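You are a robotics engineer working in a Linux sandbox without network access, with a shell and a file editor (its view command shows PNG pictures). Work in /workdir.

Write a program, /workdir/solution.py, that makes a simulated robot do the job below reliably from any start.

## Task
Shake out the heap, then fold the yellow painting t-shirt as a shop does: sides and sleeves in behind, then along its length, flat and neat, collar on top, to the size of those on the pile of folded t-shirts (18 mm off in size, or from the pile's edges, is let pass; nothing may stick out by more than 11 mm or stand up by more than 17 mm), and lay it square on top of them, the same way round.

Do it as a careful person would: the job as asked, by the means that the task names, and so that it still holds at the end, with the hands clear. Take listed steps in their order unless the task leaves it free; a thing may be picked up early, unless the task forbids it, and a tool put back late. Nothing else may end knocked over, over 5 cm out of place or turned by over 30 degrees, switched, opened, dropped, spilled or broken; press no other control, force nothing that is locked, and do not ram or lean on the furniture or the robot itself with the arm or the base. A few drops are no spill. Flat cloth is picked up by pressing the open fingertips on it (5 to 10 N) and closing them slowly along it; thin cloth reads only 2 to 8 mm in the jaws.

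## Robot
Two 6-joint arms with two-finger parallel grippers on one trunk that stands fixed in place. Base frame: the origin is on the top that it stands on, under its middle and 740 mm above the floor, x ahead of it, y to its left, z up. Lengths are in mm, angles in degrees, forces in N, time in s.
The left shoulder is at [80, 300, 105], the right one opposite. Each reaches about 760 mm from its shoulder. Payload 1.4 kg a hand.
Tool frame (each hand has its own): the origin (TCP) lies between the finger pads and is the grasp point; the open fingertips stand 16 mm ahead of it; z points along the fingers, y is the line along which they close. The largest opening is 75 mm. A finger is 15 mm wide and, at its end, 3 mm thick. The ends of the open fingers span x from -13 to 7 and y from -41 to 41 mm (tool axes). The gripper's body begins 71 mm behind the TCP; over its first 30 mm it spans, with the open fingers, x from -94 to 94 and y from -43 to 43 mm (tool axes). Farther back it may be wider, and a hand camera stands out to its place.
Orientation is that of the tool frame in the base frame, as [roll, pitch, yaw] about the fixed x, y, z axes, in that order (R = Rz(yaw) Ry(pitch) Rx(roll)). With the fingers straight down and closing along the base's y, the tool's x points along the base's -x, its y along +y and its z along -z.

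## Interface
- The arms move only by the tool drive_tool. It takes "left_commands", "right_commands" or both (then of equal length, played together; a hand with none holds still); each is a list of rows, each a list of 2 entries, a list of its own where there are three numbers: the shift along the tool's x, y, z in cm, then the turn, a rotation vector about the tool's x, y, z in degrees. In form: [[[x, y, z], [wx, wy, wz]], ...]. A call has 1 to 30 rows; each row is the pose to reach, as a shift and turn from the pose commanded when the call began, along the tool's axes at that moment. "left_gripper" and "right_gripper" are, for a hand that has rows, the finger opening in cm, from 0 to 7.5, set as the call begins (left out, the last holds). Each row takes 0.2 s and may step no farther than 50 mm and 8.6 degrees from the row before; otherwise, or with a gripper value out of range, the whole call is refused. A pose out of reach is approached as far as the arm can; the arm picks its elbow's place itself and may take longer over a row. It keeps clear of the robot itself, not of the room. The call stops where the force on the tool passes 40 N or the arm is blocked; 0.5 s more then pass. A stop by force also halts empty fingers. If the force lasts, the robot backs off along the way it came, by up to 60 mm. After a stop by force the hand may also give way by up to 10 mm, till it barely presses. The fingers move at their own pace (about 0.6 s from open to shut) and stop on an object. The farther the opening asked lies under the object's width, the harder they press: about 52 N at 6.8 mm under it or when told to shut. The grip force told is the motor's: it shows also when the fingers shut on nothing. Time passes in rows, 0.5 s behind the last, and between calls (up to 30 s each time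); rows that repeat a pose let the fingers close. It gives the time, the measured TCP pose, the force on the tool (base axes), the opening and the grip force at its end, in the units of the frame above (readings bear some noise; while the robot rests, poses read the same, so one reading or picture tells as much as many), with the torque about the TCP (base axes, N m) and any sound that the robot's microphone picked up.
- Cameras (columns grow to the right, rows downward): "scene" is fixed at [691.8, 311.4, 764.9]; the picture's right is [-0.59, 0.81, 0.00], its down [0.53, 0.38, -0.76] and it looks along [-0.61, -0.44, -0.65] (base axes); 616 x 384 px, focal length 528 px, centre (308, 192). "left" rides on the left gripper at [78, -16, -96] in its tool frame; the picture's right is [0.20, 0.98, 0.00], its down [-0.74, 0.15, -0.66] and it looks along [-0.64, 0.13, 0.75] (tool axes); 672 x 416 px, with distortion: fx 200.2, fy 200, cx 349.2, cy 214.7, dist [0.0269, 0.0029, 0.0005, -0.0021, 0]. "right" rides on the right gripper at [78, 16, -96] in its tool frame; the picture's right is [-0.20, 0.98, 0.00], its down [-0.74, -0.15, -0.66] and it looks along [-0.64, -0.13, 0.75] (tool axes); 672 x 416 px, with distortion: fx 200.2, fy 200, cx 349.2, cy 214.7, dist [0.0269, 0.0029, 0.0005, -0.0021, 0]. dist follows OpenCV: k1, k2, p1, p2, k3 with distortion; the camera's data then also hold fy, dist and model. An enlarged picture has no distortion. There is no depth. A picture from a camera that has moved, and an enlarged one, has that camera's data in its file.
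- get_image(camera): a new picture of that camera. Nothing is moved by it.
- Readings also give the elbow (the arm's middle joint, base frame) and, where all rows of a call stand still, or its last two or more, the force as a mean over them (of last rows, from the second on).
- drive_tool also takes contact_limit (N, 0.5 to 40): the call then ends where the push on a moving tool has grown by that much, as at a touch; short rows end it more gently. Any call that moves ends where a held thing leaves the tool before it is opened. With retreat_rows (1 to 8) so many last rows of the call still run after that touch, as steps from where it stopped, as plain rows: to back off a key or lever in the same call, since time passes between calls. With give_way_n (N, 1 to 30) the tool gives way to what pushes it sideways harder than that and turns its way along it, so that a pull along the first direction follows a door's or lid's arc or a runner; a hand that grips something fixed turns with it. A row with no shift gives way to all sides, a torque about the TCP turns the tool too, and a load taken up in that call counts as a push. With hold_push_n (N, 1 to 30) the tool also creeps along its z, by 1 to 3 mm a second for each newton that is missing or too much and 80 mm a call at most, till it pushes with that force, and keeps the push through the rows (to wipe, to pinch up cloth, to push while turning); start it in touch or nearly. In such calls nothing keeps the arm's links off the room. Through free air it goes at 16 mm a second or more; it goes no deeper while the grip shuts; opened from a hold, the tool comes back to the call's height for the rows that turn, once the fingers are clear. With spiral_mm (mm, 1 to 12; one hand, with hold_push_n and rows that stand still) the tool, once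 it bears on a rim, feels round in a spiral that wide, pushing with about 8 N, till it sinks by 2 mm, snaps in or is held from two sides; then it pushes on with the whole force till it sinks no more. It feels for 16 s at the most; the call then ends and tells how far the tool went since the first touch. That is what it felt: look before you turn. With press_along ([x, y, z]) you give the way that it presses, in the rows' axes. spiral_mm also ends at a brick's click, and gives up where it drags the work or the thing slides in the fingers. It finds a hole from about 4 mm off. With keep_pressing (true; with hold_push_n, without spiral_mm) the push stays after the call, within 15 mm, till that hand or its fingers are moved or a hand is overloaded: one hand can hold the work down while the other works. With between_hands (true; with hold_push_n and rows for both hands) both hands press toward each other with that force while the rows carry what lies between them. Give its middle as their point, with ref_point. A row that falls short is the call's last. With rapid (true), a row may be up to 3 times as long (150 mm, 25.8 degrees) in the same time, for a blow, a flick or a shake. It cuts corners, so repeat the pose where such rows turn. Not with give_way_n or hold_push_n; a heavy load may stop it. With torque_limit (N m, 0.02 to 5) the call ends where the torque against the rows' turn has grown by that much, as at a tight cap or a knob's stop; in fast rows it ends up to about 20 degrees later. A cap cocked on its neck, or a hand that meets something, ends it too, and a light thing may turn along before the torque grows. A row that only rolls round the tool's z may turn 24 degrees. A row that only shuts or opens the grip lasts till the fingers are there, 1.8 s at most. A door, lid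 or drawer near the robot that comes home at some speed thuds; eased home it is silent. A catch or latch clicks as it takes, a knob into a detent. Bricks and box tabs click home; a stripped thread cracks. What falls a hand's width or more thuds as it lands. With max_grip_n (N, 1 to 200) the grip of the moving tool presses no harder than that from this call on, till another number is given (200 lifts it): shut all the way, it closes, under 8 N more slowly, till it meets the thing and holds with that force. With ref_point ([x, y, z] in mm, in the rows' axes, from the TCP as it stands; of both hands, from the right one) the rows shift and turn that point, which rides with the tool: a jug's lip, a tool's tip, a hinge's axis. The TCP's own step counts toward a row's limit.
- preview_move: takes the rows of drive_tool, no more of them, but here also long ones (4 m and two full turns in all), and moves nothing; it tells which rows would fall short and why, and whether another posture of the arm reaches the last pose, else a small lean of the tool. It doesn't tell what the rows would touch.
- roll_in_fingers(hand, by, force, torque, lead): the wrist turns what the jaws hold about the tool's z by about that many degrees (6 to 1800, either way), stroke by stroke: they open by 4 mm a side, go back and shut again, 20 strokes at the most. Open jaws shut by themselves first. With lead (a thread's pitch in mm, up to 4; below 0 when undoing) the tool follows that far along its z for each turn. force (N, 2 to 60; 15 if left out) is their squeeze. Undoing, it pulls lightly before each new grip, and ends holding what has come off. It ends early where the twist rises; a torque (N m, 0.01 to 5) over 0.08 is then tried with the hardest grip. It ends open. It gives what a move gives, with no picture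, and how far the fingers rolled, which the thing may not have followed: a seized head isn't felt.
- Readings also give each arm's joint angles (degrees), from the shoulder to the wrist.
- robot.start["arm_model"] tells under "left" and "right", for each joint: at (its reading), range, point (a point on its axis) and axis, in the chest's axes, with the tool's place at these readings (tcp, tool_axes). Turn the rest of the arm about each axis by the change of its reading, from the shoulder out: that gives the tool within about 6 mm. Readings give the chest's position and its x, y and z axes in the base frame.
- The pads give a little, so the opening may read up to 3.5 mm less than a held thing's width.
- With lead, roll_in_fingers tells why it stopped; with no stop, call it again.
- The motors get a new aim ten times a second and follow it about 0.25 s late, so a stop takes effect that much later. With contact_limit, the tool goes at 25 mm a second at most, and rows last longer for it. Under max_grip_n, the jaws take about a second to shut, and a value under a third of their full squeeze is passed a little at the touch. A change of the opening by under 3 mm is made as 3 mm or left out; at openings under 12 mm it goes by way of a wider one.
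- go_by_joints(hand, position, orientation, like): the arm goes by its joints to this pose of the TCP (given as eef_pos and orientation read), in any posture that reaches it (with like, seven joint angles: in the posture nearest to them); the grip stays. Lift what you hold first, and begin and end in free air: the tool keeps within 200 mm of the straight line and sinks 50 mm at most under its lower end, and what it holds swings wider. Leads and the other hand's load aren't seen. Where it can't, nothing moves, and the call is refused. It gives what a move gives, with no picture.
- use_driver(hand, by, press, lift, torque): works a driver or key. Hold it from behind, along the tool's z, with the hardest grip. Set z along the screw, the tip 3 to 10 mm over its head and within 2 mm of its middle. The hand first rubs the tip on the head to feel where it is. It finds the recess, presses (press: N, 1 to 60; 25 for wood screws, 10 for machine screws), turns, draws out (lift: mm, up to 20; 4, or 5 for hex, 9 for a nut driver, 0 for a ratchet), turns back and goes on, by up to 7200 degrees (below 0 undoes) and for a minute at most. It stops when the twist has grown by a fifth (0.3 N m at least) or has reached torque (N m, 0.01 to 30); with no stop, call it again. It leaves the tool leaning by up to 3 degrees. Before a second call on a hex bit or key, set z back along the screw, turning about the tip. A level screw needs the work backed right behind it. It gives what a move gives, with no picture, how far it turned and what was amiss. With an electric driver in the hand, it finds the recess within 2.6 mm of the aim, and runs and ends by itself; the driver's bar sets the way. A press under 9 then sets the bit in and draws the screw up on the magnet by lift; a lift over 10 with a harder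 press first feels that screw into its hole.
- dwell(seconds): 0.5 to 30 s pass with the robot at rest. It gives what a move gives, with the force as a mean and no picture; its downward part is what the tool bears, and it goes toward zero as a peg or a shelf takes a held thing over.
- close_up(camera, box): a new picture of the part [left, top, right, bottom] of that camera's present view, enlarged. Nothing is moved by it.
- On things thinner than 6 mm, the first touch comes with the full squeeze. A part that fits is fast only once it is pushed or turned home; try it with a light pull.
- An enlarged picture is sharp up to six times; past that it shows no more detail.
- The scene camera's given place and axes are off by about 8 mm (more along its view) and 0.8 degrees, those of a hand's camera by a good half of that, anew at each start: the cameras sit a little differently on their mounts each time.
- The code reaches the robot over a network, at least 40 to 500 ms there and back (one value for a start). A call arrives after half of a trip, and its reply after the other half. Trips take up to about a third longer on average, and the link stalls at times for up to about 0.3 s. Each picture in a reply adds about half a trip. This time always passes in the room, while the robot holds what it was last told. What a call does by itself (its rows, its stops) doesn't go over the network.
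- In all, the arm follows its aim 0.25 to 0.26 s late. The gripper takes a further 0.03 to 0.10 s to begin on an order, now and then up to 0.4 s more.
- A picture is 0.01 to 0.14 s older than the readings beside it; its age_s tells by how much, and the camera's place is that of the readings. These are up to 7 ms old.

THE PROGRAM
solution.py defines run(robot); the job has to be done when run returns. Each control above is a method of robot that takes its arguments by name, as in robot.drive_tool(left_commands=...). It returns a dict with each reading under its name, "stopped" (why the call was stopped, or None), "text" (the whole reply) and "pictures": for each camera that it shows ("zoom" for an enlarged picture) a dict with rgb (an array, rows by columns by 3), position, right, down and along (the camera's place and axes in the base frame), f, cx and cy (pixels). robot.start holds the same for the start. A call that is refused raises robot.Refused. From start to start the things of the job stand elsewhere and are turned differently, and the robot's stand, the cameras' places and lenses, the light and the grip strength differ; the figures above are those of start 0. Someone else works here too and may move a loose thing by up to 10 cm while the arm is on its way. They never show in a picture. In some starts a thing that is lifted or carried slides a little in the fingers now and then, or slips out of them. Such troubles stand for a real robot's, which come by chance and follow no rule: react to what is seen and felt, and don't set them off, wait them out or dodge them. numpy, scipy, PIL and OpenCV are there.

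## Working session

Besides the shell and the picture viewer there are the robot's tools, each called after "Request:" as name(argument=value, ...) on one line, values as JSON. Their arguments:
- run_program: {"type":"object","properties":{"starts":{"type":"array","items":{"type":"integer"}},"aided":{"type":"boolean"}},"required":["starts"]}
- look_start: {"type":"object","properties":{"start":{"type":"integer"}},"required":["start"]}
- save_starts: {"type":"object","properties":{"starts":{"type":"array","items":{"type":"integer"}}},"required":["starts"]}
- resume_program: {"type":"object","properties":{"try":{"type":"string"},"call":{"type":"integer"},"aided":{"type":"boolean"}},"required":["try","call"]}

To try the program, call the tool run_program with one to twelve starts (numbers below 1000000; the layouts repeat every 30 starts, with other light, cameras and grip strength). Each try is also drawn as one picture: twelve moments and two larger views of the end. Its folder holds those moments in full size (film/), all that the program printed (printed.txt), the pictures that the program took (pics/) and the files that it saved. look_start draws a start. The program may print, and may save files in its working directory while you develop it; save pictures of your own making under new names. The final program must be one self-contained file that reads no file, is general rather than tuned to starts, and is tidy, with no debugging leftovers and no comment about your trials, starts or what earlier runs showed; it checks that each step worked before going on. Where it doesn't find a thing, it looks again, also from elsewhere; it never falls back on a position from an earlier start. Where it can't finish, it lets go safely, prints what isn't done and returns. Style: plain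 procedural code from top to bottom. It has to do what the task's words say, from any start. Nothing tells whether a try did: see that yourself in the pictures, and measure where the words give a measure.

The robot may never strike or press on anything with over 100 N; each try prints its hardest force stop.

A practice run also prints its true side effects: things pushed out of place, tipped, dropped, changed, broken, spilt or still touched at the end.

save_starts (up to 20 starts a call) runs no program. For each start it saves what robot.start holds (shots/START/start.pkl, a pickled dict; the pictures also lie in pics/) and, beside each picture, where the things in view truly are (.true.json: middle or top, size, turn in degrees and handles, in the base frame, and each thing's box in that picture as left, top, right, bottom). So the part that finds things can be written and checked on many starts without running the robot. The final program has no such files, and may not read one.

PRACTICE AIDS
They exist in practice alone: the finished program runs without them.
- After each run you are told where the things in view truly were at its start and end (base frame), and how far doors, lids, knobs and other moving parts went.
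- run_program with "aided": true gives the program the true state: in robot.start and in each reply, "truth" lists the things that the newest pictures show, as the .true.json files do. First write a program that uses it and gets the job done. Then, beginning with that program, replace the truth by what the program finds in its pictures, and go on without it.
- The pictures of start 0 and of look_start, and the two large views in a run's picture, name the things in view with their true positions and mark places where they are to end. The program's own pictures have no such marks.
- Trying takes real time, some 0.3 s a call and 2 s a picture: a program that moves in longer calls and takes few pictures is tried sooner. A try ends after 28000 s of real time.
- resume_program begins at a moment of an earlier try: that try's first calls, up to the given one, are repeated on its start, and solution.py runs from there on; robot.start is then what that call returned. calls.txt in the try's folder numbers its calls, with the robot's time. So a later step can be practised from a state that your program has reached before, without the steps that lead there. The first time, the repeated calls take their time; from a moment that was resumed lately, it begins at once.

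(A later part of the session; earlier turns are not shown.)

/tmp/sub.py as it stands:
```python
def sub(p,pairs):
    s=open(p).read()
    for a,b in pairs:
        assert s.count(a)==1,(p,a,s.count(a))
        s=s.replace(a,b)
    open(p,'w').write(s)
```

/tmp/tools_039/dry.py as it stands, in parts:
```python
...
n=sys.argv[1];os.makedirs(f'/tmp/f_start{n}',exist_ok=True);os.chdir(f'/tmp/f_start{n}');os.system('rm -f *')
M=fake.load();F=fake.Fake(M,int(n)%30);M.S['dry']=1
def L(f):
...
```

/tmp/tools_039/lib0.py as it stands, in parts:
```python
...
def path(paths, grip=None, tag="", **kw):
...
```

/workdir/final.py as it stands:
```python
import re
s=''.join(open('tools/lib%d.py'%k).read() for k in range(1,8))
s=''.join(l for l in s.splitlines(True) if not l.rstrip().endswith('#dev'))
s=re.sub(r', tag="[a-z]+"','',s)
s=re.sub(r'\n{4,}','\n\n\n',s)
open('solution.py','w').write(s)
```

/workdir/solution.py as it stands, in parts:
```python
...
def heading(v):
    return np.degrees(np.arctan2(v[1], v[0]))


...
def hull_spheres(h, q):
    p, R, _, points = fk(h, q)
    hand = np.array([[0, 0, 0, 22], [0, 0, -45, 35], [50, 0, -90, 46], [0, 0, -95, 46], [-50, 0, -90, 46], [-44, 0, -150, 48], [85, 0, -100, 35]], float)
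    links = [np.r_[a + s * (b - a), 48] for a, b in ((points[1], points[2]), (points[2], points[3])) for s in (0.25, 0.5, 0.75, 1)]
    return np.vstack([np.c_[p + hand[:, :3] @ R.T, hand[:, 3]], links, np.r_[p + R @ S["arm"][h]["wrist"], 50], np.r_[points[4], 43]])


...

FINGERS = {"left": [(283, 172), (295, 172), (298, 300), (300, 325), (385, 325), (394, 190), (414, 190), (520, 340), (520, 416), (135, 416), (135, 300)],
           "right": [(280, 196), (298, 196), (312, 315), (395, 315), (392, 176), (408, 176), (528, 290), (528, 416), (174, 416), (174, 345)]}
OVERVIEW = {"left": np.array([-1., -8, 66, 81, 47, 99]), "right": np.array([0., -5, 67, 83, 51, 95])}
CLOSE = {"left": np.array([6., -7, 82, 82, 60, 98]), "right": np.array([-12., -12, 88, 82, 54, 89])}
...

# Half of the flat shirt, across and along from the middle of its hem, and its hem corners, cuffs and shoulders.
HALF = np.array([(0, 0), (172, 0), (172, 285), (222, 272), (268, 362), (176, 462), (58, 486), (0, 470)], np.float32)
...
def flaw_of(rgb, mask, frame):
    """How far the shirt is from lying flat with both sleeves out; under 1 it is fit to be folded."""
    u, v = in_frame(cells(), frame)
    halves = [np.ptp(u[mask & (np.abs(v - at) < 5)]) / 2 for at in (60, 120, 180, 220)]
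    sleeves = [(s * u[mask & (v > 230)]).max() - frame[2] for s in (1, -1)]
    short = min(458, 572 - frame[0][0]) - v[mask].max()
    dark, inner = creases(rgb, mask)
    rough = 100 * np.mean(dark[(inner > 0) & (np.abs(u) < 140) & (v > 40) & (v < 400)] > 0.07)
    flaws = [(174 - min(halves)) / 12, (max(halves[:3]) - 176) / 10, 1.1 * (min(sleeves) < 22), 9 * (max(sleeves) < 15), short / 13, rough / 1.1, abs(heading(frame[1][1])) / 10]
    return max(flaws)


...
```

```bash
cd /workdir; cp -r tools /tmp/tools_final0; cat > /tmp/e1.py <<'EOF'
import sys; sys.path.insert(0,'/tmp')
from sub import sub
import glob
def find(a):
    r=[p for p in sorted(glob.glob('/workdir/tools/lib[1-7].py')) if a in open(p).read()]
    assert len(r)==1,(a,r)
    return r[0]
def S(a,b): sub(find(a),[(a,b)])
S('''    hand = np.array([[0, 0, 0, 22], [0, 0, -45, 35], [50, 0, -90, 46], [0, 0, -95, 46], [-50, 0, -90, 46], [-44, 0, -150, 48], [85, 0, -100, 35]], float)
''','''    hand = np.array([[0, 0, 0, 22], [0, 0, -45, 35], [50, 0, -90, 46], [0, 0, -95, 46], [-50, 0, -90, 46],
                     [-44, 0, -150, 48], [85, 0, -100, 35]], float)
''')
S('''FINGERS = {"left": [(283, 172), (295, 172), (298, 300), (300, 325), (385, 325), (394, 190), (414, 190), (520, 340), (520, 416), (135, 416), (135, 300)],
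           "right": [(280, 196), (298, 196), (312, 315), (395, 315), (392, 176), (408, 176), (528, 290), (528, 416), (174, 416), (174, 345)]}
''','''# What each hand hides of its own camera's picture, and joint angles from which the cameras see the table.
FINGERS = {"left": [(283, 172), (295, 172), (298, 300), (300, 325), (385, 325), (394, 190), (414, 190), (520, 340),
                    (520, 416), (135, 416), (135, 300)],
           "right": [(280, 196), (298, 196), (312, 315), (395, 315), (392, 176), (408, 176), (528, 290), (528, 416),
                     (174, 416), (174, 345)]}
''')
S('''    flaws = [(174 - min(halves)) / 12, (max(halves[:3]) - 176) / 10, 1.1 * (min(sleeves) < 22), 9 * (max(sleeves) < 15), short / 13, rough / 1.1, abs(heading(frame[1][1])) / 10]
''','''    flaws = [(174 - min(halves)) / 12, (max(halves[:3]) - 176) / 10, 1.1 * (min(sleeves) < 22), 9 * (max(sleeves) < 15),
             short / 13, rough / 1.1, abs(heading(frame[1][1])) / 10]
''')
S('''# Half of the flat shirt, across''','''# ---------------------------------------------------------------- matching the flat pattern

# Half of the flat shirt, across''')
EOF
python3 /tmp/e1.py; python3 final.py; grep -n "flaws" solution.py; python3 - <<'EOF'
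import ast
ast.parse(open('/workdir/solution.py').read())
EOF
sed -n 1,30p tools/fake.py; sed -i 's/^M=fake.load();/M=fake.load();M.log=print;/' tools/dry.py; time timeout 300 python3 tools/dry.py 3 2>&1 | tail -20
```

```text
1127:    flaws = [(174 - min(halves)) / 12, (max(halves[:3]) - 176) / 10, 1.1 * (min(sleeves) < 22), 9 * (max(sleeves) < 15),
1129:    return max(flaws)
"""Kinematic stand-in for the robot, only to catch slips in the code before a real try."""
import pickle,numpy as np,sys,importlib.util,os
from scipy.spatial.transform import Rotation as Rot
class Refused(Exception):pass
class Fake:
    Refused=Refused
    def __init__(s,M,n):
        s.M=M;s.k=0;s.pk=[];s.start=pickle.load(open(f'/workdir/shots/{n}/start.pkl','rb'));s.r=dict(s.start)
        import json;s.start['truth']=s.r['truth']=json.load(open(f'/workdir/shots/{n}/pics/000_scene.true.json'))['things']
        s.c={h:(np.array(s.r[h+'_eef_pos']),Rot.from_euler('xyz',s.r[h+'_orientation'],degrees=True).as_matrix()) for h in('left','right')}
    def drive_tool(s,**k):
        s.r=dict(s.r);lim=3 if k.get('rapid') else 1;n=0
        for h in('left','right'):
            rows=k.get(h+'_commands')
            if rows is None: continue
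            assert 1<=len(rows)<=30;n=len(rows)
            p0,R0=s.c[h];pp,RR=p0,R0
            for d,w in rows:
                p=p0+R0@np.array(d)*10;R=R0@Rot.from_rotvec(w,degrees=True).as_matrix()
                if np.linalg.norm(p-pp)>50*lim or np.degrees(Rot.from_matrix(RR.T@R).magnitude())>8.6*lim: raise Refused('step %s %.1f %.1f'%(h,np.linalg.norm(p-pp),np.degrees(Rot.from_matrix(RR.T@R).magnitude())))
                pp,RR=p,R;q,miss=s.M.ik(h,p,R);miss=3-miss
                if miss>3: print('   reach',h,p.round(),round(miss),q.round())
            s.c[h]=(pp,RR);pp=pp.copy();pp[1]-=(8*(1 if h=='left' else -1) if abs(pp[1]+40)>175 and s.r[h+'_opening']<10 and pp[2]>300 else 0);s.r[h+'_eef_pos']=pp.tolist();s.r[h+'_orientation']=Rot.from_matrix(RR).as_euler('xyz',degrees=True).tolist();s.r[h+'_joint angles']=np.insert(q,2,0).tolist()
            if h+'_gripper' in k: s.r[h+'_opening']=max(4,k[h+'_gripper']*10)
        s.r['clock']+=n*.2+.8
        return s.r
    def get_image(s,camera):
        if s.pk:
            pics,T=pickle.load(open(s.pk[min(s.k//2,len(s.pk)-1)],'rb'))[:2];s.k+=1;s.r['truth']=T;s.pic=pics[camera=='right']
        return dict(s.r,pictures={camera:s.start['pictures'][camera]})
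## picture 021_start29/09_st_length
## picture 021_start29/09_st_length
## picture 021_start29/09_st_length
## picture 021_start29/09_st_length
## picture 021_start29/09_st_length
## picture 021_start29/09_st_length
## picture 021_start29/09_st_length
## picture 021_start29/09_st_length
## picture 021_start29/09_st_length
## picture 021_start29/09_st_length
## picture 021_start29/09_st_length
## picture 021_start29/09_st_length
## picture 021_start29/09_st_length
## picture 021_start29/09_st_length
## picture 021_start29/09_st_length
## picture 021_start29/09_st_length
## picture 021_start29/09_st_length
## picture 021_start29/09_st_length
Not done: the t-shirt was not found or would not lie flat, so it is not folded and not on the pile.
3 clock 3006.9999999999804 [324.0, 383.0] -7.0
real	2m17.968s
user	2m14.478s
sys	0m2.488s
```

Request:
run_program(starts=[270,273,277,280,283,286,289,292,295,298], aided=false)

```text
start 270: the program ran to its end; ended at 978 s after 561 calls; force stops 0; side effects: none; picture: runs/040_start270/film.png
truly, at the start (base frame, mm): yellow painting t-shirt middle [245.0, 61.0, 35.0], its own corners (two of the hem, then the upper outer ends) [[250.0, 142.0, 2.0], [268.0, 66.0, 1.0], [147.0, 44.0, 1.0], [318.0, 122.0, 3.0]], the middle of its top edge [192.0, -30.0, 2.0], 17% lying open; folded red t-shirt middle [357.0, 412.0, 31.0], turned 97.0 degrees; folded blue t-shirt middle [345.0, 401.0, 10.0], turned 95.0 degrees
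truly, at the end (base frame, mm): yellow painting t-shirt middle [367.0, 415.0, 54.0], its own corners (two of the hem, then the upper outer ends) [[303.0, 387.0, 50.0], [313.0, 435.0, 50.0], [331.0, 443.0, 51.0], [370.0, 318.0, 51.0]], the middle of its top edge [247.0, 382.0, 44.0], 30% lying open
On the pile: 14 mm off its edges, 4 mm off in size, sticking out by 9 mm, standing up by 6 mm.
That is not neat enough; the t-shirt is taken off and folded anew.
On the pile: 9 mm off its edges, 6 mm off in size, sticking out by 4 mm, standing up by 8 mm.
Done: the t-shirt lies folded on the pile.

start 273: the program ran to its end; ended at 1502 s after 831 calls; force stops 0; side effects: none; picture: runs/040_start273/film.png
truly, at the start (base frame, mm): yellow painting t-shirt middle [225.0, 79.0, 35.0], its own corners (two of the hem, then the upper outer ends) [[220.0, -2.0, 2.0], [202.0, 74.0, 1.0], [323.0, 96.0, 1.0], [152.0, 18.0, 3.0]], the middle of its top edge [278.0, 170.0, 2.0], 17% lying open; folded red t-shirt middle [324.0, 383.0, 31.0], turned 83.0 degrees; folded blue t-shirt middle [315.0, 387.0, 10.0], turned 80.0 degrees
truly, at the end (base frame, mm): yellow painting t-shirt middle [328.0, 382.0, 53.0], its own corners (two of the hem, then the upper outer ends) [[254.0, 361.0, 50.0], [268.0, 412.0, 51.0], [276.0, 459.0, 50.0], [296.0, 287.0, 43.0]], the middle of its top edge [204.0, 383.0, 43.0], 31% lying open; folded red t-shirt middle [324.0, 383.0, 31.0], turned 83.0 degrees
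On the pile: 8 mm off its edges, 6 mm off in size, sticking out by 11 mm, standing up by 4 mm.
That is not neat enough; the t-shirt is taken off and folded anew.
On the pile: 19 mm off its edges, 26 mm off in size, sticking out by 8 mm, standing up by inf mm.
That is not neat enough; the t-shirt is taken off and folded anew.
On the pile: 11 mm off its edges, 13 mm off in size, sticking out by 10 mm, standing up by 7 mm.
Done: the t-shirt lies folded on the pile.

start 277: the program ran to its end; ended at 1128 s after 667 calls; force stops 0; side effects: none; picture: runs/040_start277/film.png
truly, at the start (base frame, mm): yellow painting t-shirt middle [245.0, 61.0, 35.0], its own corners (two of the hem, then the upper outer ends) [[250.0, 142.0, 2.0], [268.0, 66.0, 1.0], [147.0, 44.0, 1.0], [318.0, 122.0, 3.0]], the middle of its top edge [192.0, -30.0, 2.0], 17% lying open; folded red t-shirt middle [367.0, 352.0, 31.0], turned 87.0 degrees; folded blue t-shirt middle [358.0, 352.0, 10.0], turned 84.0 degrees
truly, at the end (base frame, mm): yellow painting t-shirt middle [370.0, 355.0, 54.0], its own corners (two of the hem, then the upper outer ends) [[299.0, 305.0, 50.0], [335.0, 338.0, 58.0], [342.0, 427.0, 51.0], [311.0, 308.0, 51.0]], the middle of its top edge [244.0, 380.0, 41.0], 29% lying open; folded red t-shirt middle [367.0, 356.0, 31.0], turned 86.0 degrees
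On the pile: 9 mm off its edges, 4 mm off in size, sticking out by 9 mm, standing up by 5 mm.
Done: the t-shirt lies folded on the pile.

start 280: the program ran to its end; ended at 1172 s after 676 calls; force stops 0; side effects: none; picture: runs/040_start280/film.png
truly, at the start (base frame, mm): yellow painting t-shirt middle [245.0, 61.0, 35.0], its own corners (two of the hem, then the upper outer ends) [[250.0, 142.0, 2.0], [268.0, 66.0, 1.0], [147.0, 44.0, 1.0], [318.0, 122.0, 3.0]], the middle of its top edge [192.0, -30.0, 2.0], 17% lying open; folded red t-shirt middle [310.0, 400.0, 31.0], turned 100.0 degrees; folded blue t-shirt middle [298.0, 388.0, 10.0], turned 97.0 degrees
truly, at the end (base frame, mm): yellow painting t-shirt middle [323.0, 413.0, 54.0], its own corners (two of the hem, then the upper outer ends) [[277.0, 375.0, 45.0], [258.0, 439.0, 53.0], [256.0, 483.0, 57.0], [284.0, 314.0, 42.0]], the middle of its top edge [203.0, 387.0, 43.0], 30% lying open
On the pile: 14 mm off its edges, 16 mm off in size, sticking out by 6 mm, standing up by 7 mm.
That is not neat enough; the t-shirt is taken off and folded anew.
On the pile: 8 mm off its edges, 6 mm off in size, sticking out by 6 mm, standing up by 10 mm.
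Done: the t-shirt lies folded on the pile.

start 283: the program ran to its end; ended at 416 s after 242 calls; force stops 0; side effects: none; picture: runs/040_start283/film.png
truly, at the start (base frame, mm): yellow painting t-shirt middle [225.0, 79.0, 35.0], its own corners (two of the hem, then the upper outer ends) [[220.0, -2.0, 2.0], [202.0, 74.0, 1.0], [323.0, 96.0, 1.0], [152.0, 18.0, 3.0]], the middle of its top edge [278.0, 170.0, 2.0], 17% lying open; folded red t-shirt middle [368.0, 339.0, 31.0], turned 77.0 degrees; folded blue t-shirt middle [358.0, 341.0, 10.0], turned 75.0 degrees
truly, at the end (base frame, mm): yellow painting t-shirt middle [376.0, 342.0, 53.0], its own corners (two of the hem, then the upper outer ends) [[307.0, 332.0, 59.0], [324.0, 365.0, 51.0], [359.0, 423.0, 50.0], [359.0, 241.0, 50.0]], the middle of its top edge [246.0, 348.0, 42.0], 30% lying open; folded red t-shirt middle [367.0, 339.0, 31.0], turned 77.0 degrees
On the pile: 6 mm off its edges, 4 mm off in size, sticking out by 7 mm, standing up by 3 mm.
Done: the t-shirt lies folded on the pile.

start 286: the program ran to its end; ended at 462 s after 274 calls; force stops 1, the hardest at 40 N; side effects: none; picture: runs/040_start286/film.png
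truly, at the start (base frame, mm): yellow painting t-shirt middle [245.0, 61.0, 35.0], its own corners (two of the hem, then the upper outer ends) [[250.0, 142.0, 2.0], [268.0, 66.0, 1.0], [147.0, 44.0, 1.0], [318.0, 122.0, 3.0]], the middle of its top edge [192.0, -30.0, 2.0], 17% lying open; folded red t-shirt middle [325.0, 445.0, 31.0], turned 74.0 degrees; folded blue t-shirt middle [316.0, 446.0, 10.0], turned 71.0 degrees
truly, at the end (base frame, mm): yellow painting t-shirt middle [340.0, 449.0, 52.0], its own corners (two of the hem, then the upper outer ends) [[255.0, 448.0, 49.0], [296.0, 498.0, 50.0], [319.0, 514.0, 50.0], [290.0, 366.0, 42.0]], the middle of its top edge [215.0, 493.0, 45.0], 31% lying open
On the pile: 11 mm off its edges, 6 mm off in size, sticking out by 7 mm, standing up by 10 mm.
Done: the t-shirt lies folded on the pile.

start 289: the program ran to its end; ended at 1713 s after 935 calls; force stops 0; side effects: none; picture: runs/040_start289/film.png
truly, at the start (base frame, mm): yellow painting t-shirt middle [245.0, 61.0, 35.0], its own corners (two of the hem, then the upper outer ends) [[250.0, 142.0, 2.0], [268.0, 66.0, 1.0], [147.0, 44.0, 1.0], [318.0, 122.0, 3.0]], the middle of its top edge [192.0, -30.0, 2.0], 17% lying open; folded red t-shirt middle [339.0, 429.0, 31.0], turned 84.0 degrees; folded blue t-shirt middle [329.0, 431.0, 10.0], turned 82.0 degrees
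truly, at the end (base frame, mm): yellow painting t-shirt middle [344.0, 435.0, 55.0], its own corners (two of the hem, then the upper outer ends) [[277.0, 429.0, 52.0], [288.0, 478.0, 59.0], [320.0, 518.0, 53.0], [317.0, 381.0, 54.0]], the middle of its top edge [219.0, 436.0, 45.0], 29% lying open
On the pile: 10 mm off its edges, 10 mm off in size, sticking out by 10 mm, standing up by 9 mm.
That is not neat enough; the t-shirt is taken off and folded anew.
On the pile: 14 mm off its edges, 18 mm off in size, sticking out by 11 mm, standing up by 3 mm.
That is not neat enough; the t-shirt is taken off and folded anew.
On the pile: 5 mm off its edges, 8 mm off in size, sticking out by 7 mm, standing up by 7 mm.
Done: the t-shirt lies folded on the pile.

start 292: the program ran to its end; ended at 1936 s after 1136 calls; force stops 0; side effects: none; picture: runs/040_start292/film.png
truly, at the start (base frame, mm): yellow painting t-shirt middle [225.0, 79.0, 35.0], its own corners (two of the hem, then the upper outer ends) [[220.0, -2.0, 2.0], [202.0, 74.0, 1.0], [323.0, 96.0, 1.0], [152.0, 18.0, 3.0]], the middle of its top edge [278.0, 170.0, 2.0], 17% lying open; folded red t-shirt middle [334.0, 450.0, 31.0], turned 69.0 degrees; folded blue t-shirt middle [324.0, 448.0, 10.0], turned 67.0 degrees
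truly, at the end (base frame, mm): yellow painting t-shirt middle [339.0, 459.0, 54.0], its own corners (two of the hem, then the upper outer ends) [[253.0, 419.0, 53.0], [297.0, 480.0, 55.0], [320.0, 565.0, 49.0], [273.0, 394.0, 58.0]], the middle of its top edge [218.0, 492.0, 43.0], 29% lying open
On the pile: 8 mm off its edges, 4 mm off in size, sticking out by 13 mm, standing up by 7 mm.
That is not neat enough; the t-shirt is taken off and folded anew.
On the pile: 16 mm off its edges, 17 mm off in size, sticking out by 15 mm, standing up by 0 mm.
That is not neat enough; the t-shirt is taken off and folded anew.
On the pile: 7 mm off its edges, 4 mm off in size, sticking out by 9 mm, standing up by 7 mm.
Done: the t-shirt lies folded on the pile.

start 295: the program ran to its end; ended at 484 s after 293 calls; force stops 0; side effects: none; picture: runs/040_start295/film.png
truly, at the start (base frame, mm): yellow painting t-shirt middle [225.0, 79.0, 35.0], its own corners (two of the hem, then the upper outer ends) [[220.0, -2.0, 2.0], [202.0, 74.0, 1.0], [323.0, 96.0, 1.0], [152.0, 18.0, 3.0]], the middle of its top edge [278.0, 170.0, 2.0], 17% lying open; folded red t-shirt middle [333.0, 325.0, 31.0], turned 74.0 degrees; folded blue t-shirt middle [323.0, 325.0, 10.0], turned 71.0 degrees
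truly, at the end (base frame, mm): yellow painting t-shirt middle [351.0, 329.0, 54.0], its own corners (two of the hem, then the upper outer ends) [[295.0, 274.0, 43.0], [305.0, 336.0, 50.0], [312.0, 407.0, 53.0], [278.0, 281.0, 42.0]], the middle of its top edge [225.0, 368.0, 44.0], 29% lying open; folded red t-shirt middle [332.0, 325.0, 31.0], turned 74.0 degrees
On the pile: 11 mm off its edges, 9 mm off in size, sticking out by 4 mm, standing up by 7 mm.
Done: the t-shirt lies folded on the pile.

start 298: the program ran to its end; ended at 1228 s after 619 calls; force stops 0; side effects: none; picture: runs/040_start298/film.png
truly, at the start (base frame, mm): yellow painting t-shirt middle [225.0, 79.0, 35.0], its own corners (two of the hem, then the upper outer ends) [[220.0, -2.0, 2.0], [202.0, 74.0, 1.0], [323.0, 96.0, 1.0], [152.0, 18.0, 3.0]], the middle of its top edge [278.0, 170.0, 2.0], 17% lying open; folded red t-shirt middle [393.0, 401.0, 31.0], turned 96.0 degrees; folded blue t-shirt middle [381.0, 392.0, 10.0], turned 93.0 degrees
truly, at the end (base frame, mm): yellow painting t-shirt middle [398.0, 401.0, 54.0], its own corners (two of the hem, then the upper outer ends) [[358.0, 338.0, 62.0], [355.0, 427.0, 61.0], [349.0, 462.0, 54.0], [375.0, 321.0, 60.0]], the middle of its top edge [272.0, 384.0, 40.0], 28% lying open
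On the pile: 6 mm off its edges, 5 mm off in size, sticking out by 11 mm, standing up by 10 mm.
That is not neat enough; the t-shirt is taken off and folded anew.
On the pile: 2 mm off its edges, 11 mm off in size, sticking out by 3 mm, standing up by 8 mm.
Done: the t-shirt lies folded on the pile.
```

```bash
cd /workdir; cp solution.py /tmp/solution_040.py; ls runs/040_start270 runs/040_start270/film; ls runs/040_start270/pics | tail -12; cat tools/endv.py; python3 -c "
from PIL import Image
print(Image.open('runs/040_start270/film.png').size)
import glob
for f in sorted(glob.glob('runs/040_start270/film/*'))[-3:]: print(f, Image.open(f).size if f.endswith('png') else '')"
```

```text
runs/040_start270:
calls.txt
film
film.png
pics
printed.txt
solution.py

runs/040_start270/film:
00_0s.png
01_39s.png
02_80s.png
03_118s.png
04_171s.png
05_242s.png
06_332s.png
07_457s.png
08_629s.png
09_736s.png
10_863s.png
11_978s.png
580_left.json
580_left.png
582_left.json
582_left.png
608_left.json
608_left.png
610_left.json
610_left.png
613_right.json
613_right.png
614_zoom.json
614_zoom.png
import sys,glob,cv2,numpy as np
rows=[]
for s in sys.argv[2:]:
    d=glob.glob('/workdir/runs/%s_start%s'%(sys.argv[1],s))[0]
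    r=[]
    for n,crop in (('sides',(40,320,80,320)),('length',(50,260,110,320)),('laid',None),('patted',None)):
        fs=sorted(glob.glob(d+'/[0-9][0-9]_%s.png'%n))
        if not fs: r.append(np.zeros((400,440,3),np.uint8));continue
        im=cv2.imread(fs[0])
        if crop: im=im[crop[0]:crop[1],crop[2]:crop[3]]
        k=400/im.shape[0];im=cv2.resize(im,None,fx=k,fy=k,interpolation=cv2.INTER_CUBIC)
        c=np.zeros((400,440,3),np.uint8);w=min(440,im.shape[1]);o=(im.shape[1]-w)//2;c[:,:w]=im[:400,o:o+w]
        cv2.putText(c,s+' '+n,(2,14),0,.5,(0,0,255),1);r.append(c)
    rows.append(np.hstack(r))
cv2.imwrite('/workdir/view/a.png',np.vstack(rows))
(1280, 1000)
runs/040_start270/film/09_736s.png (640, 400)
runs/040_start270/film/10_863s.png (640, 400)
runs/040_start270/film/11_978s.png (640, 400)
```

View /workdir/runs/040_start295/film.png

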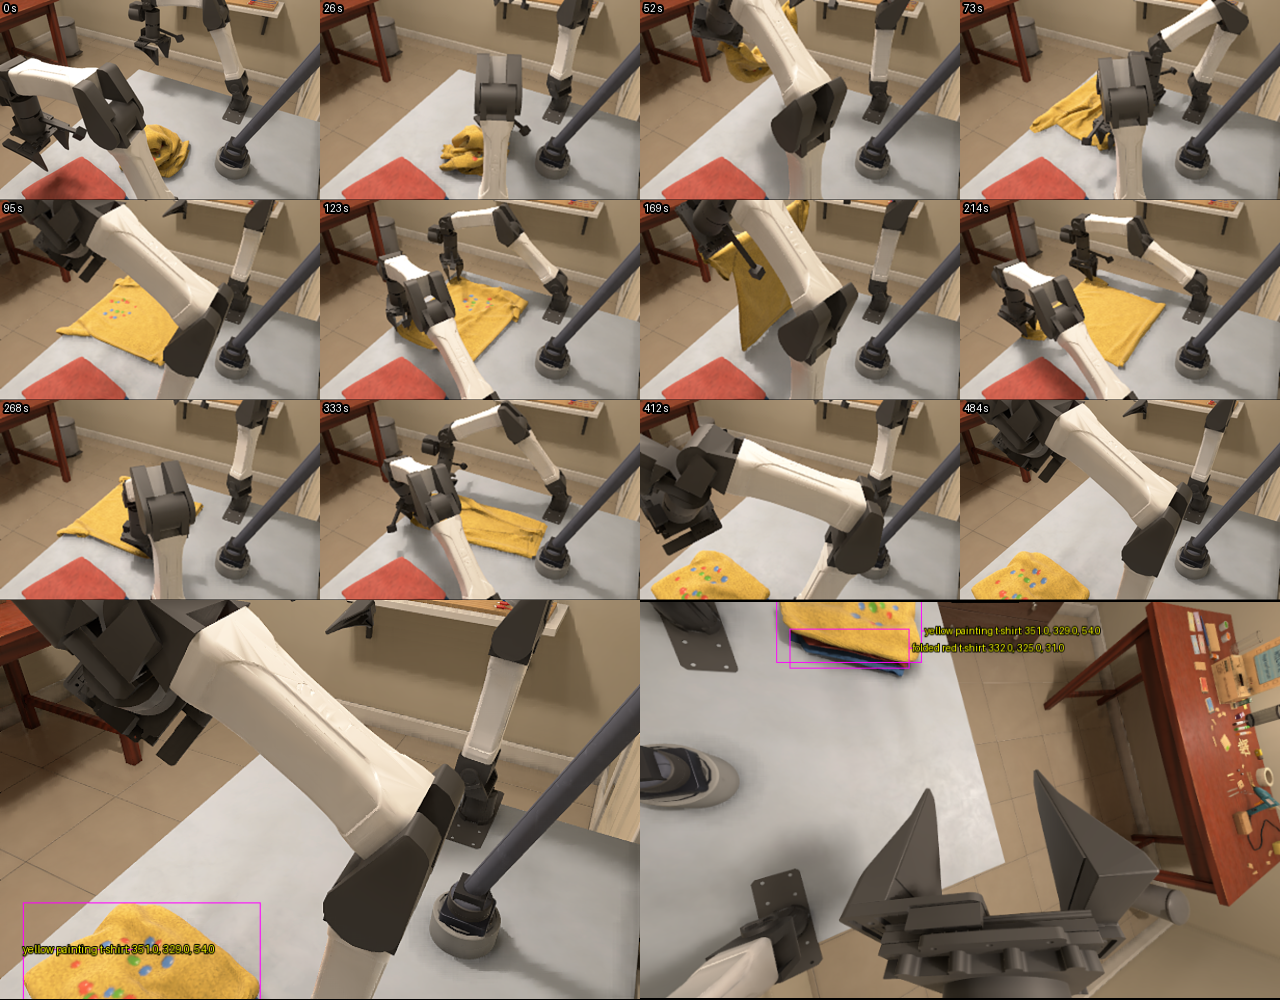

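```bash
cd /workdir; cat > /tmp/ends.py <<'EOF'
import sys,glob,cv2,numpy as np,json
out=sys.argv[1]
rows=[]
for s in sys.argv[2:]:
    d='/workdir/runs/040_start%s/pics/'%s
    key=lambda f:int(f.split('/')[-1].split('_')[0])
    L=sorted(glob.glob(d+'*_left.png'),key=key);Z=sorted(glob.glob(d+'*_zoom.png'),key=key)
    r=[]
    for f in L[-2:]:
        im=cv2.imread(f).astype(float);b,g,rr=np.moveaxis(im+3,-1,0)
        m=((b<0.55*g)&(g>0.6*rr)&(g<0.98*rr)&(g>60)).astype(np.uint8)
        n,lab,st,c=cv2.connectedComponentsWithStats(m);k=1+np.argmax(st[1:,4]);x,y=c[k]
        crop=cv2.getRectSubPix(cv2.imread(f),(240,240),(float(x),float(y)))
        r.append(cv2.resize(crop,(360,360),interpolation=cv2.INTER_CUBIC))
    z=cv2.imread(Z[-1]);k=min(640/z.shape[1],360/z.shape[0]);z=cv2.resize(z,None,fx=k,fy=k,interpolation=cv2.INTER_AREA)
    c=np.zeros((360,640,3),np.uint8);c[:z.shape[0],:z.shape[1]]=z;r.append(c)
    row=np.hstack(r);cv2.putText(row,s,(4,22),0,.8,(0,0,255),2);rows.append(row)
cv2.imwrite(out,np.vstack(rows))
EOF
python3 /tmp/ends.py view/e1.png 270 273 277 280; python3 /tmp/ends.py view/e2.png 283 286 289; python3 /tmp/ends.py view/e3.png 292 295 298
```

```text
(no output)
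```

View /workdir/view/e1.png

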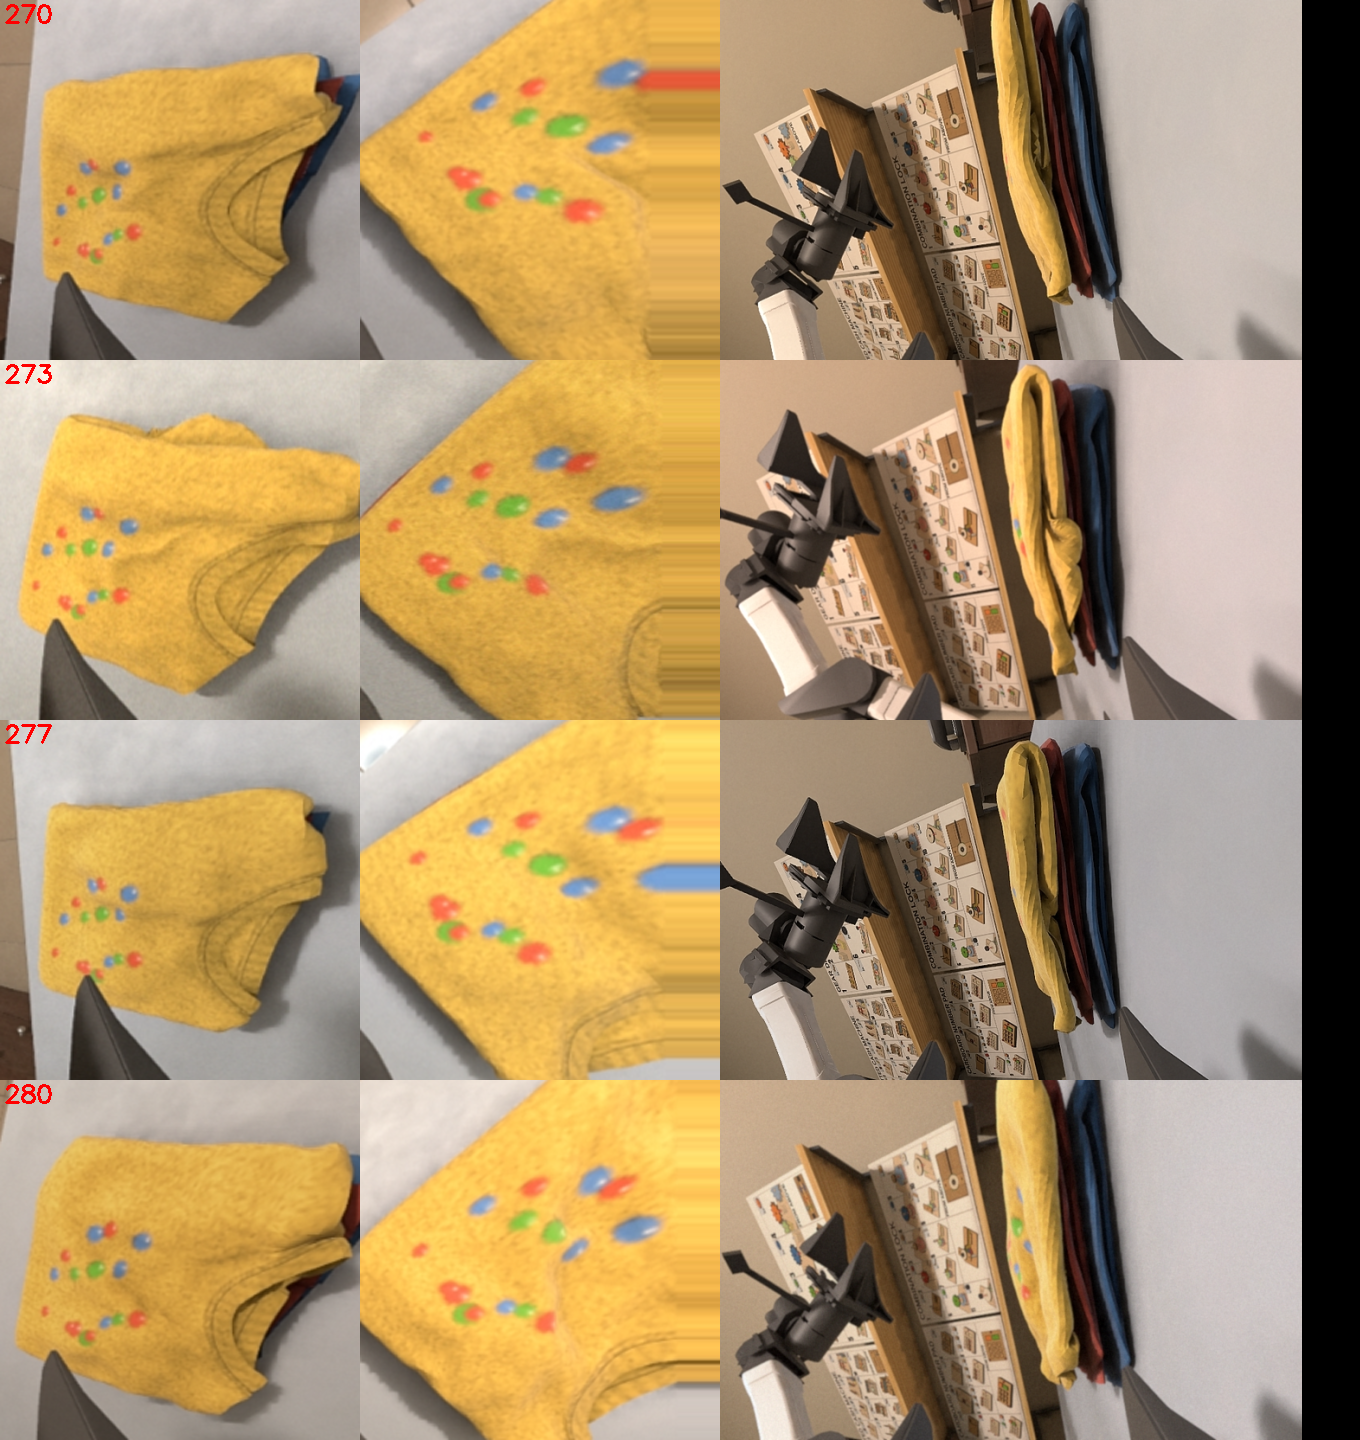

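View /workdir/view/e2.png

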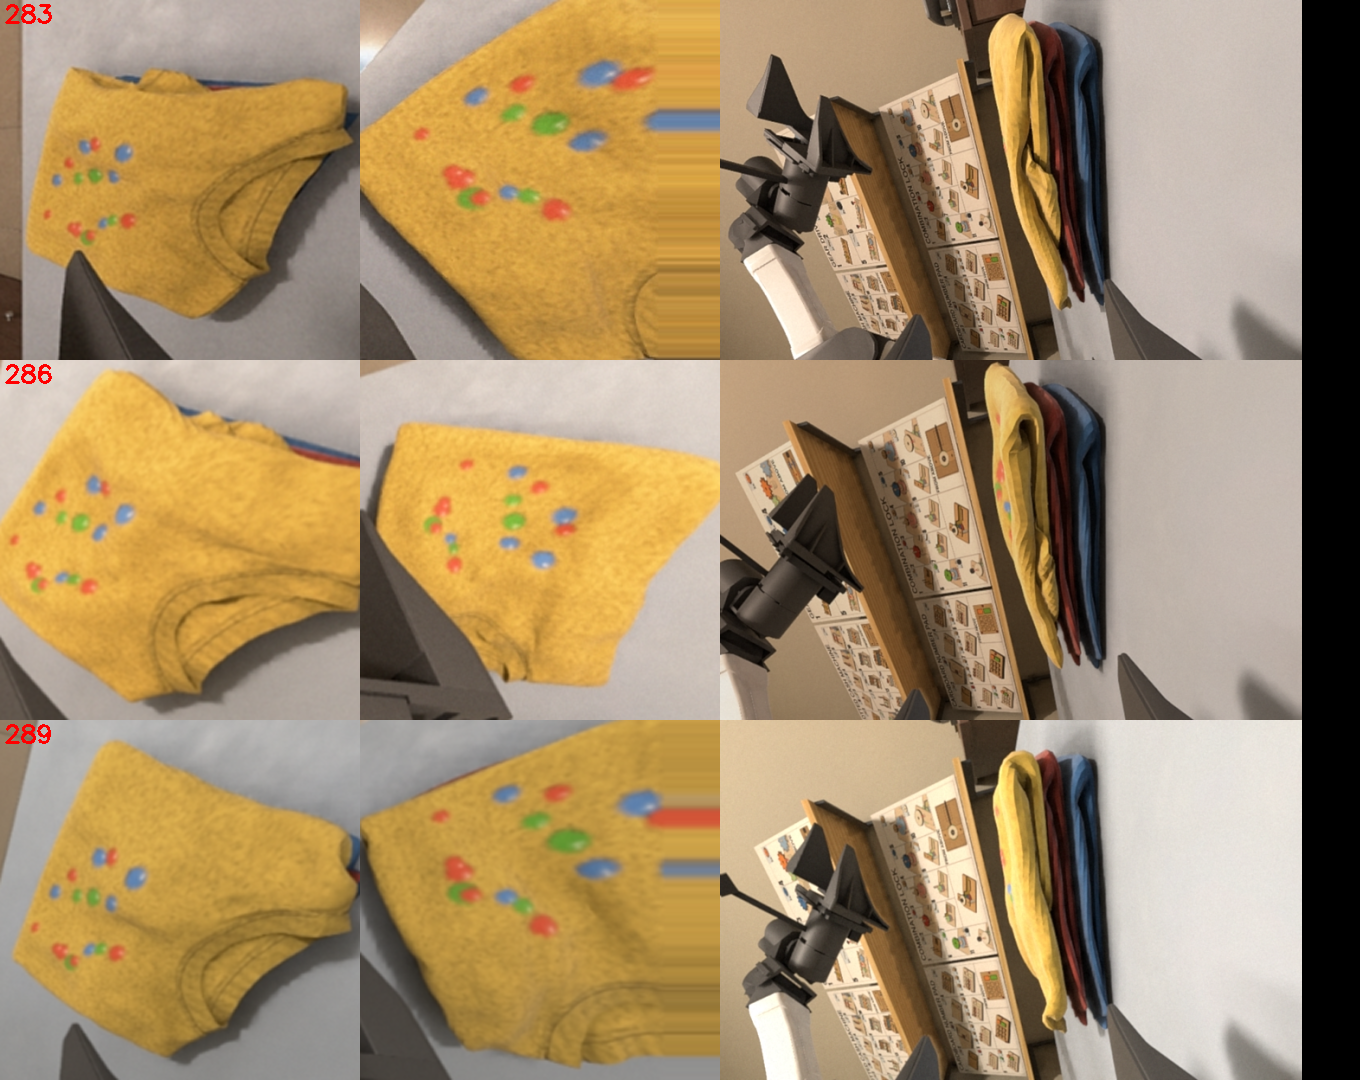

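View /workdir/view/e3.png

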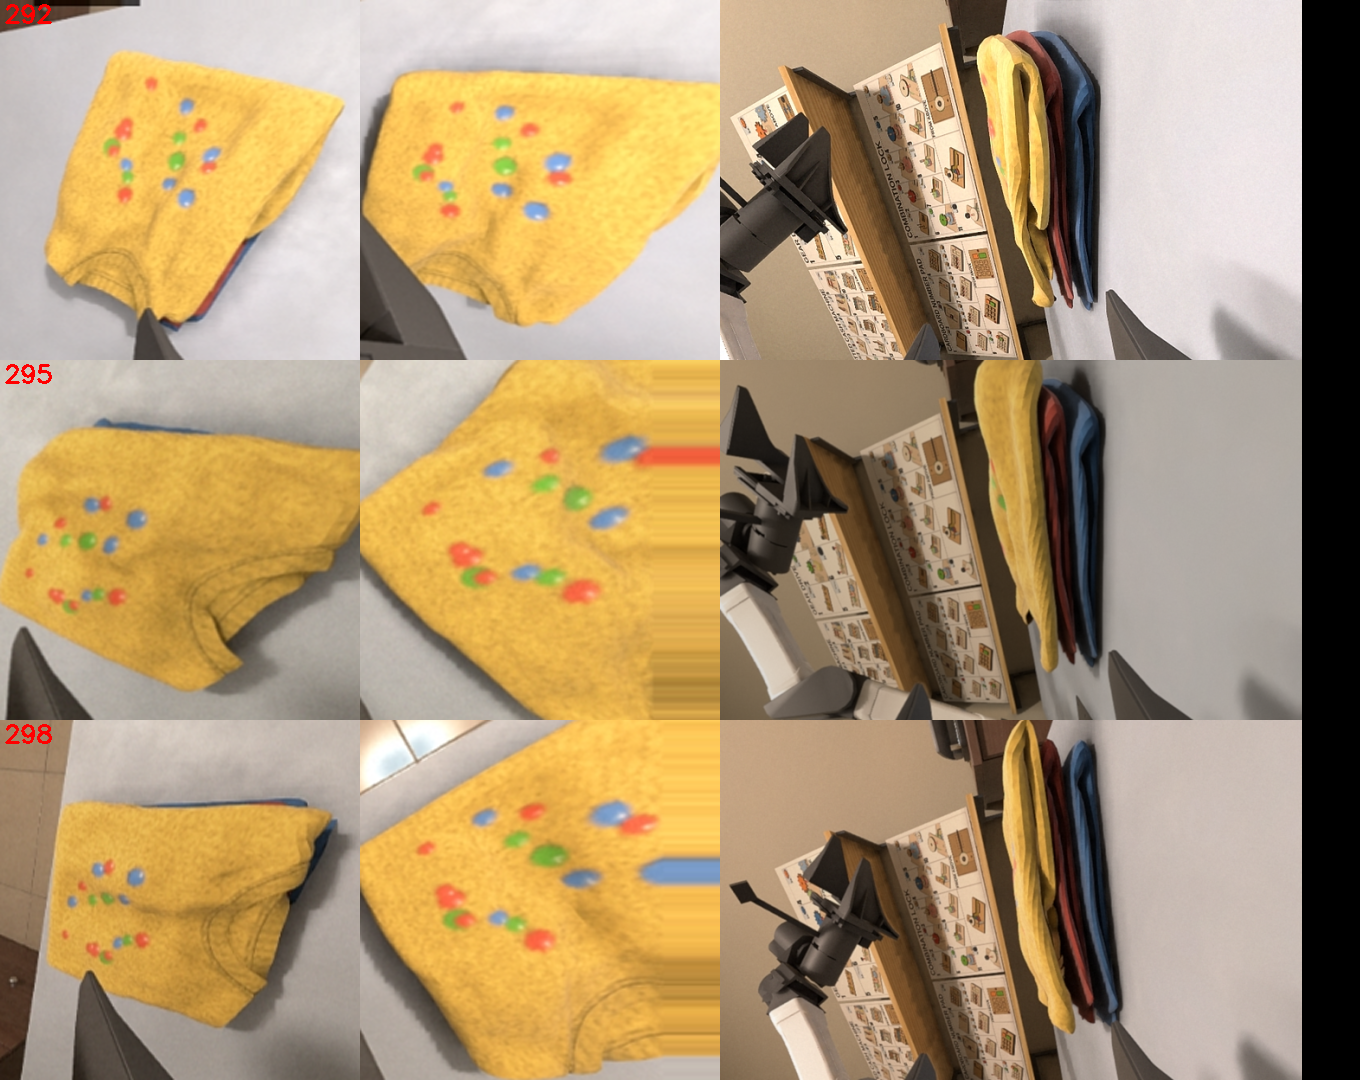

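```bash
cd /workdir; head -12 runs/040_start273/calls.txt | cut -c1-300; cat runs/040_start273/pics/$(ls runs/040_start273/pics | grep left.json | tail -1); ls runs/040_start273/pics | grep png | sort -n | tail -22 | tr '\n' ' '; grep -n -i "stop" runs/040_start286/calls.txt | cut -c1-300
```

```text
1 2.1 s drive_tool
2 2.3 s get_image
3 2.5 s get_image
4 5.0 s drive_tool
5 5.2 s get_image
6 5.5 s get_image
7 8.0 s drive_tool
8 8.2 s get_image
9 8.5 s get_image
10 10.9 s drive_tool
11 12.8 s drive_tool
12 13.0 s get_image
{"position": [439.9, 468.3, 403.9], "right": [-0.6557, -0.5581, -0.5086], "down": [-0.7058, 0.6923, 0.1505], "along": [0.2681, 0.4577, -0.8478], "f": 200.2, "cx": 349.2, "cy": 214.7, "fy": 200.0, "dist": [0.0269, 0.0029, 0.0005, -0.0021, 0], "model": "radial", "age_s": 0.099}751_left.png 752_right.png 768_left.png 769_right.png 790_left.png 791_right.png 800_left.png 801_right.png 810_left.png 811_right.png 821_left.png 823_left.png 825_left.png 826_right.png 843_left.png 845_left.png 859_left.png 861_left.png 886_left.png 888_left.png 891_right.png 892_zoom.png 
```

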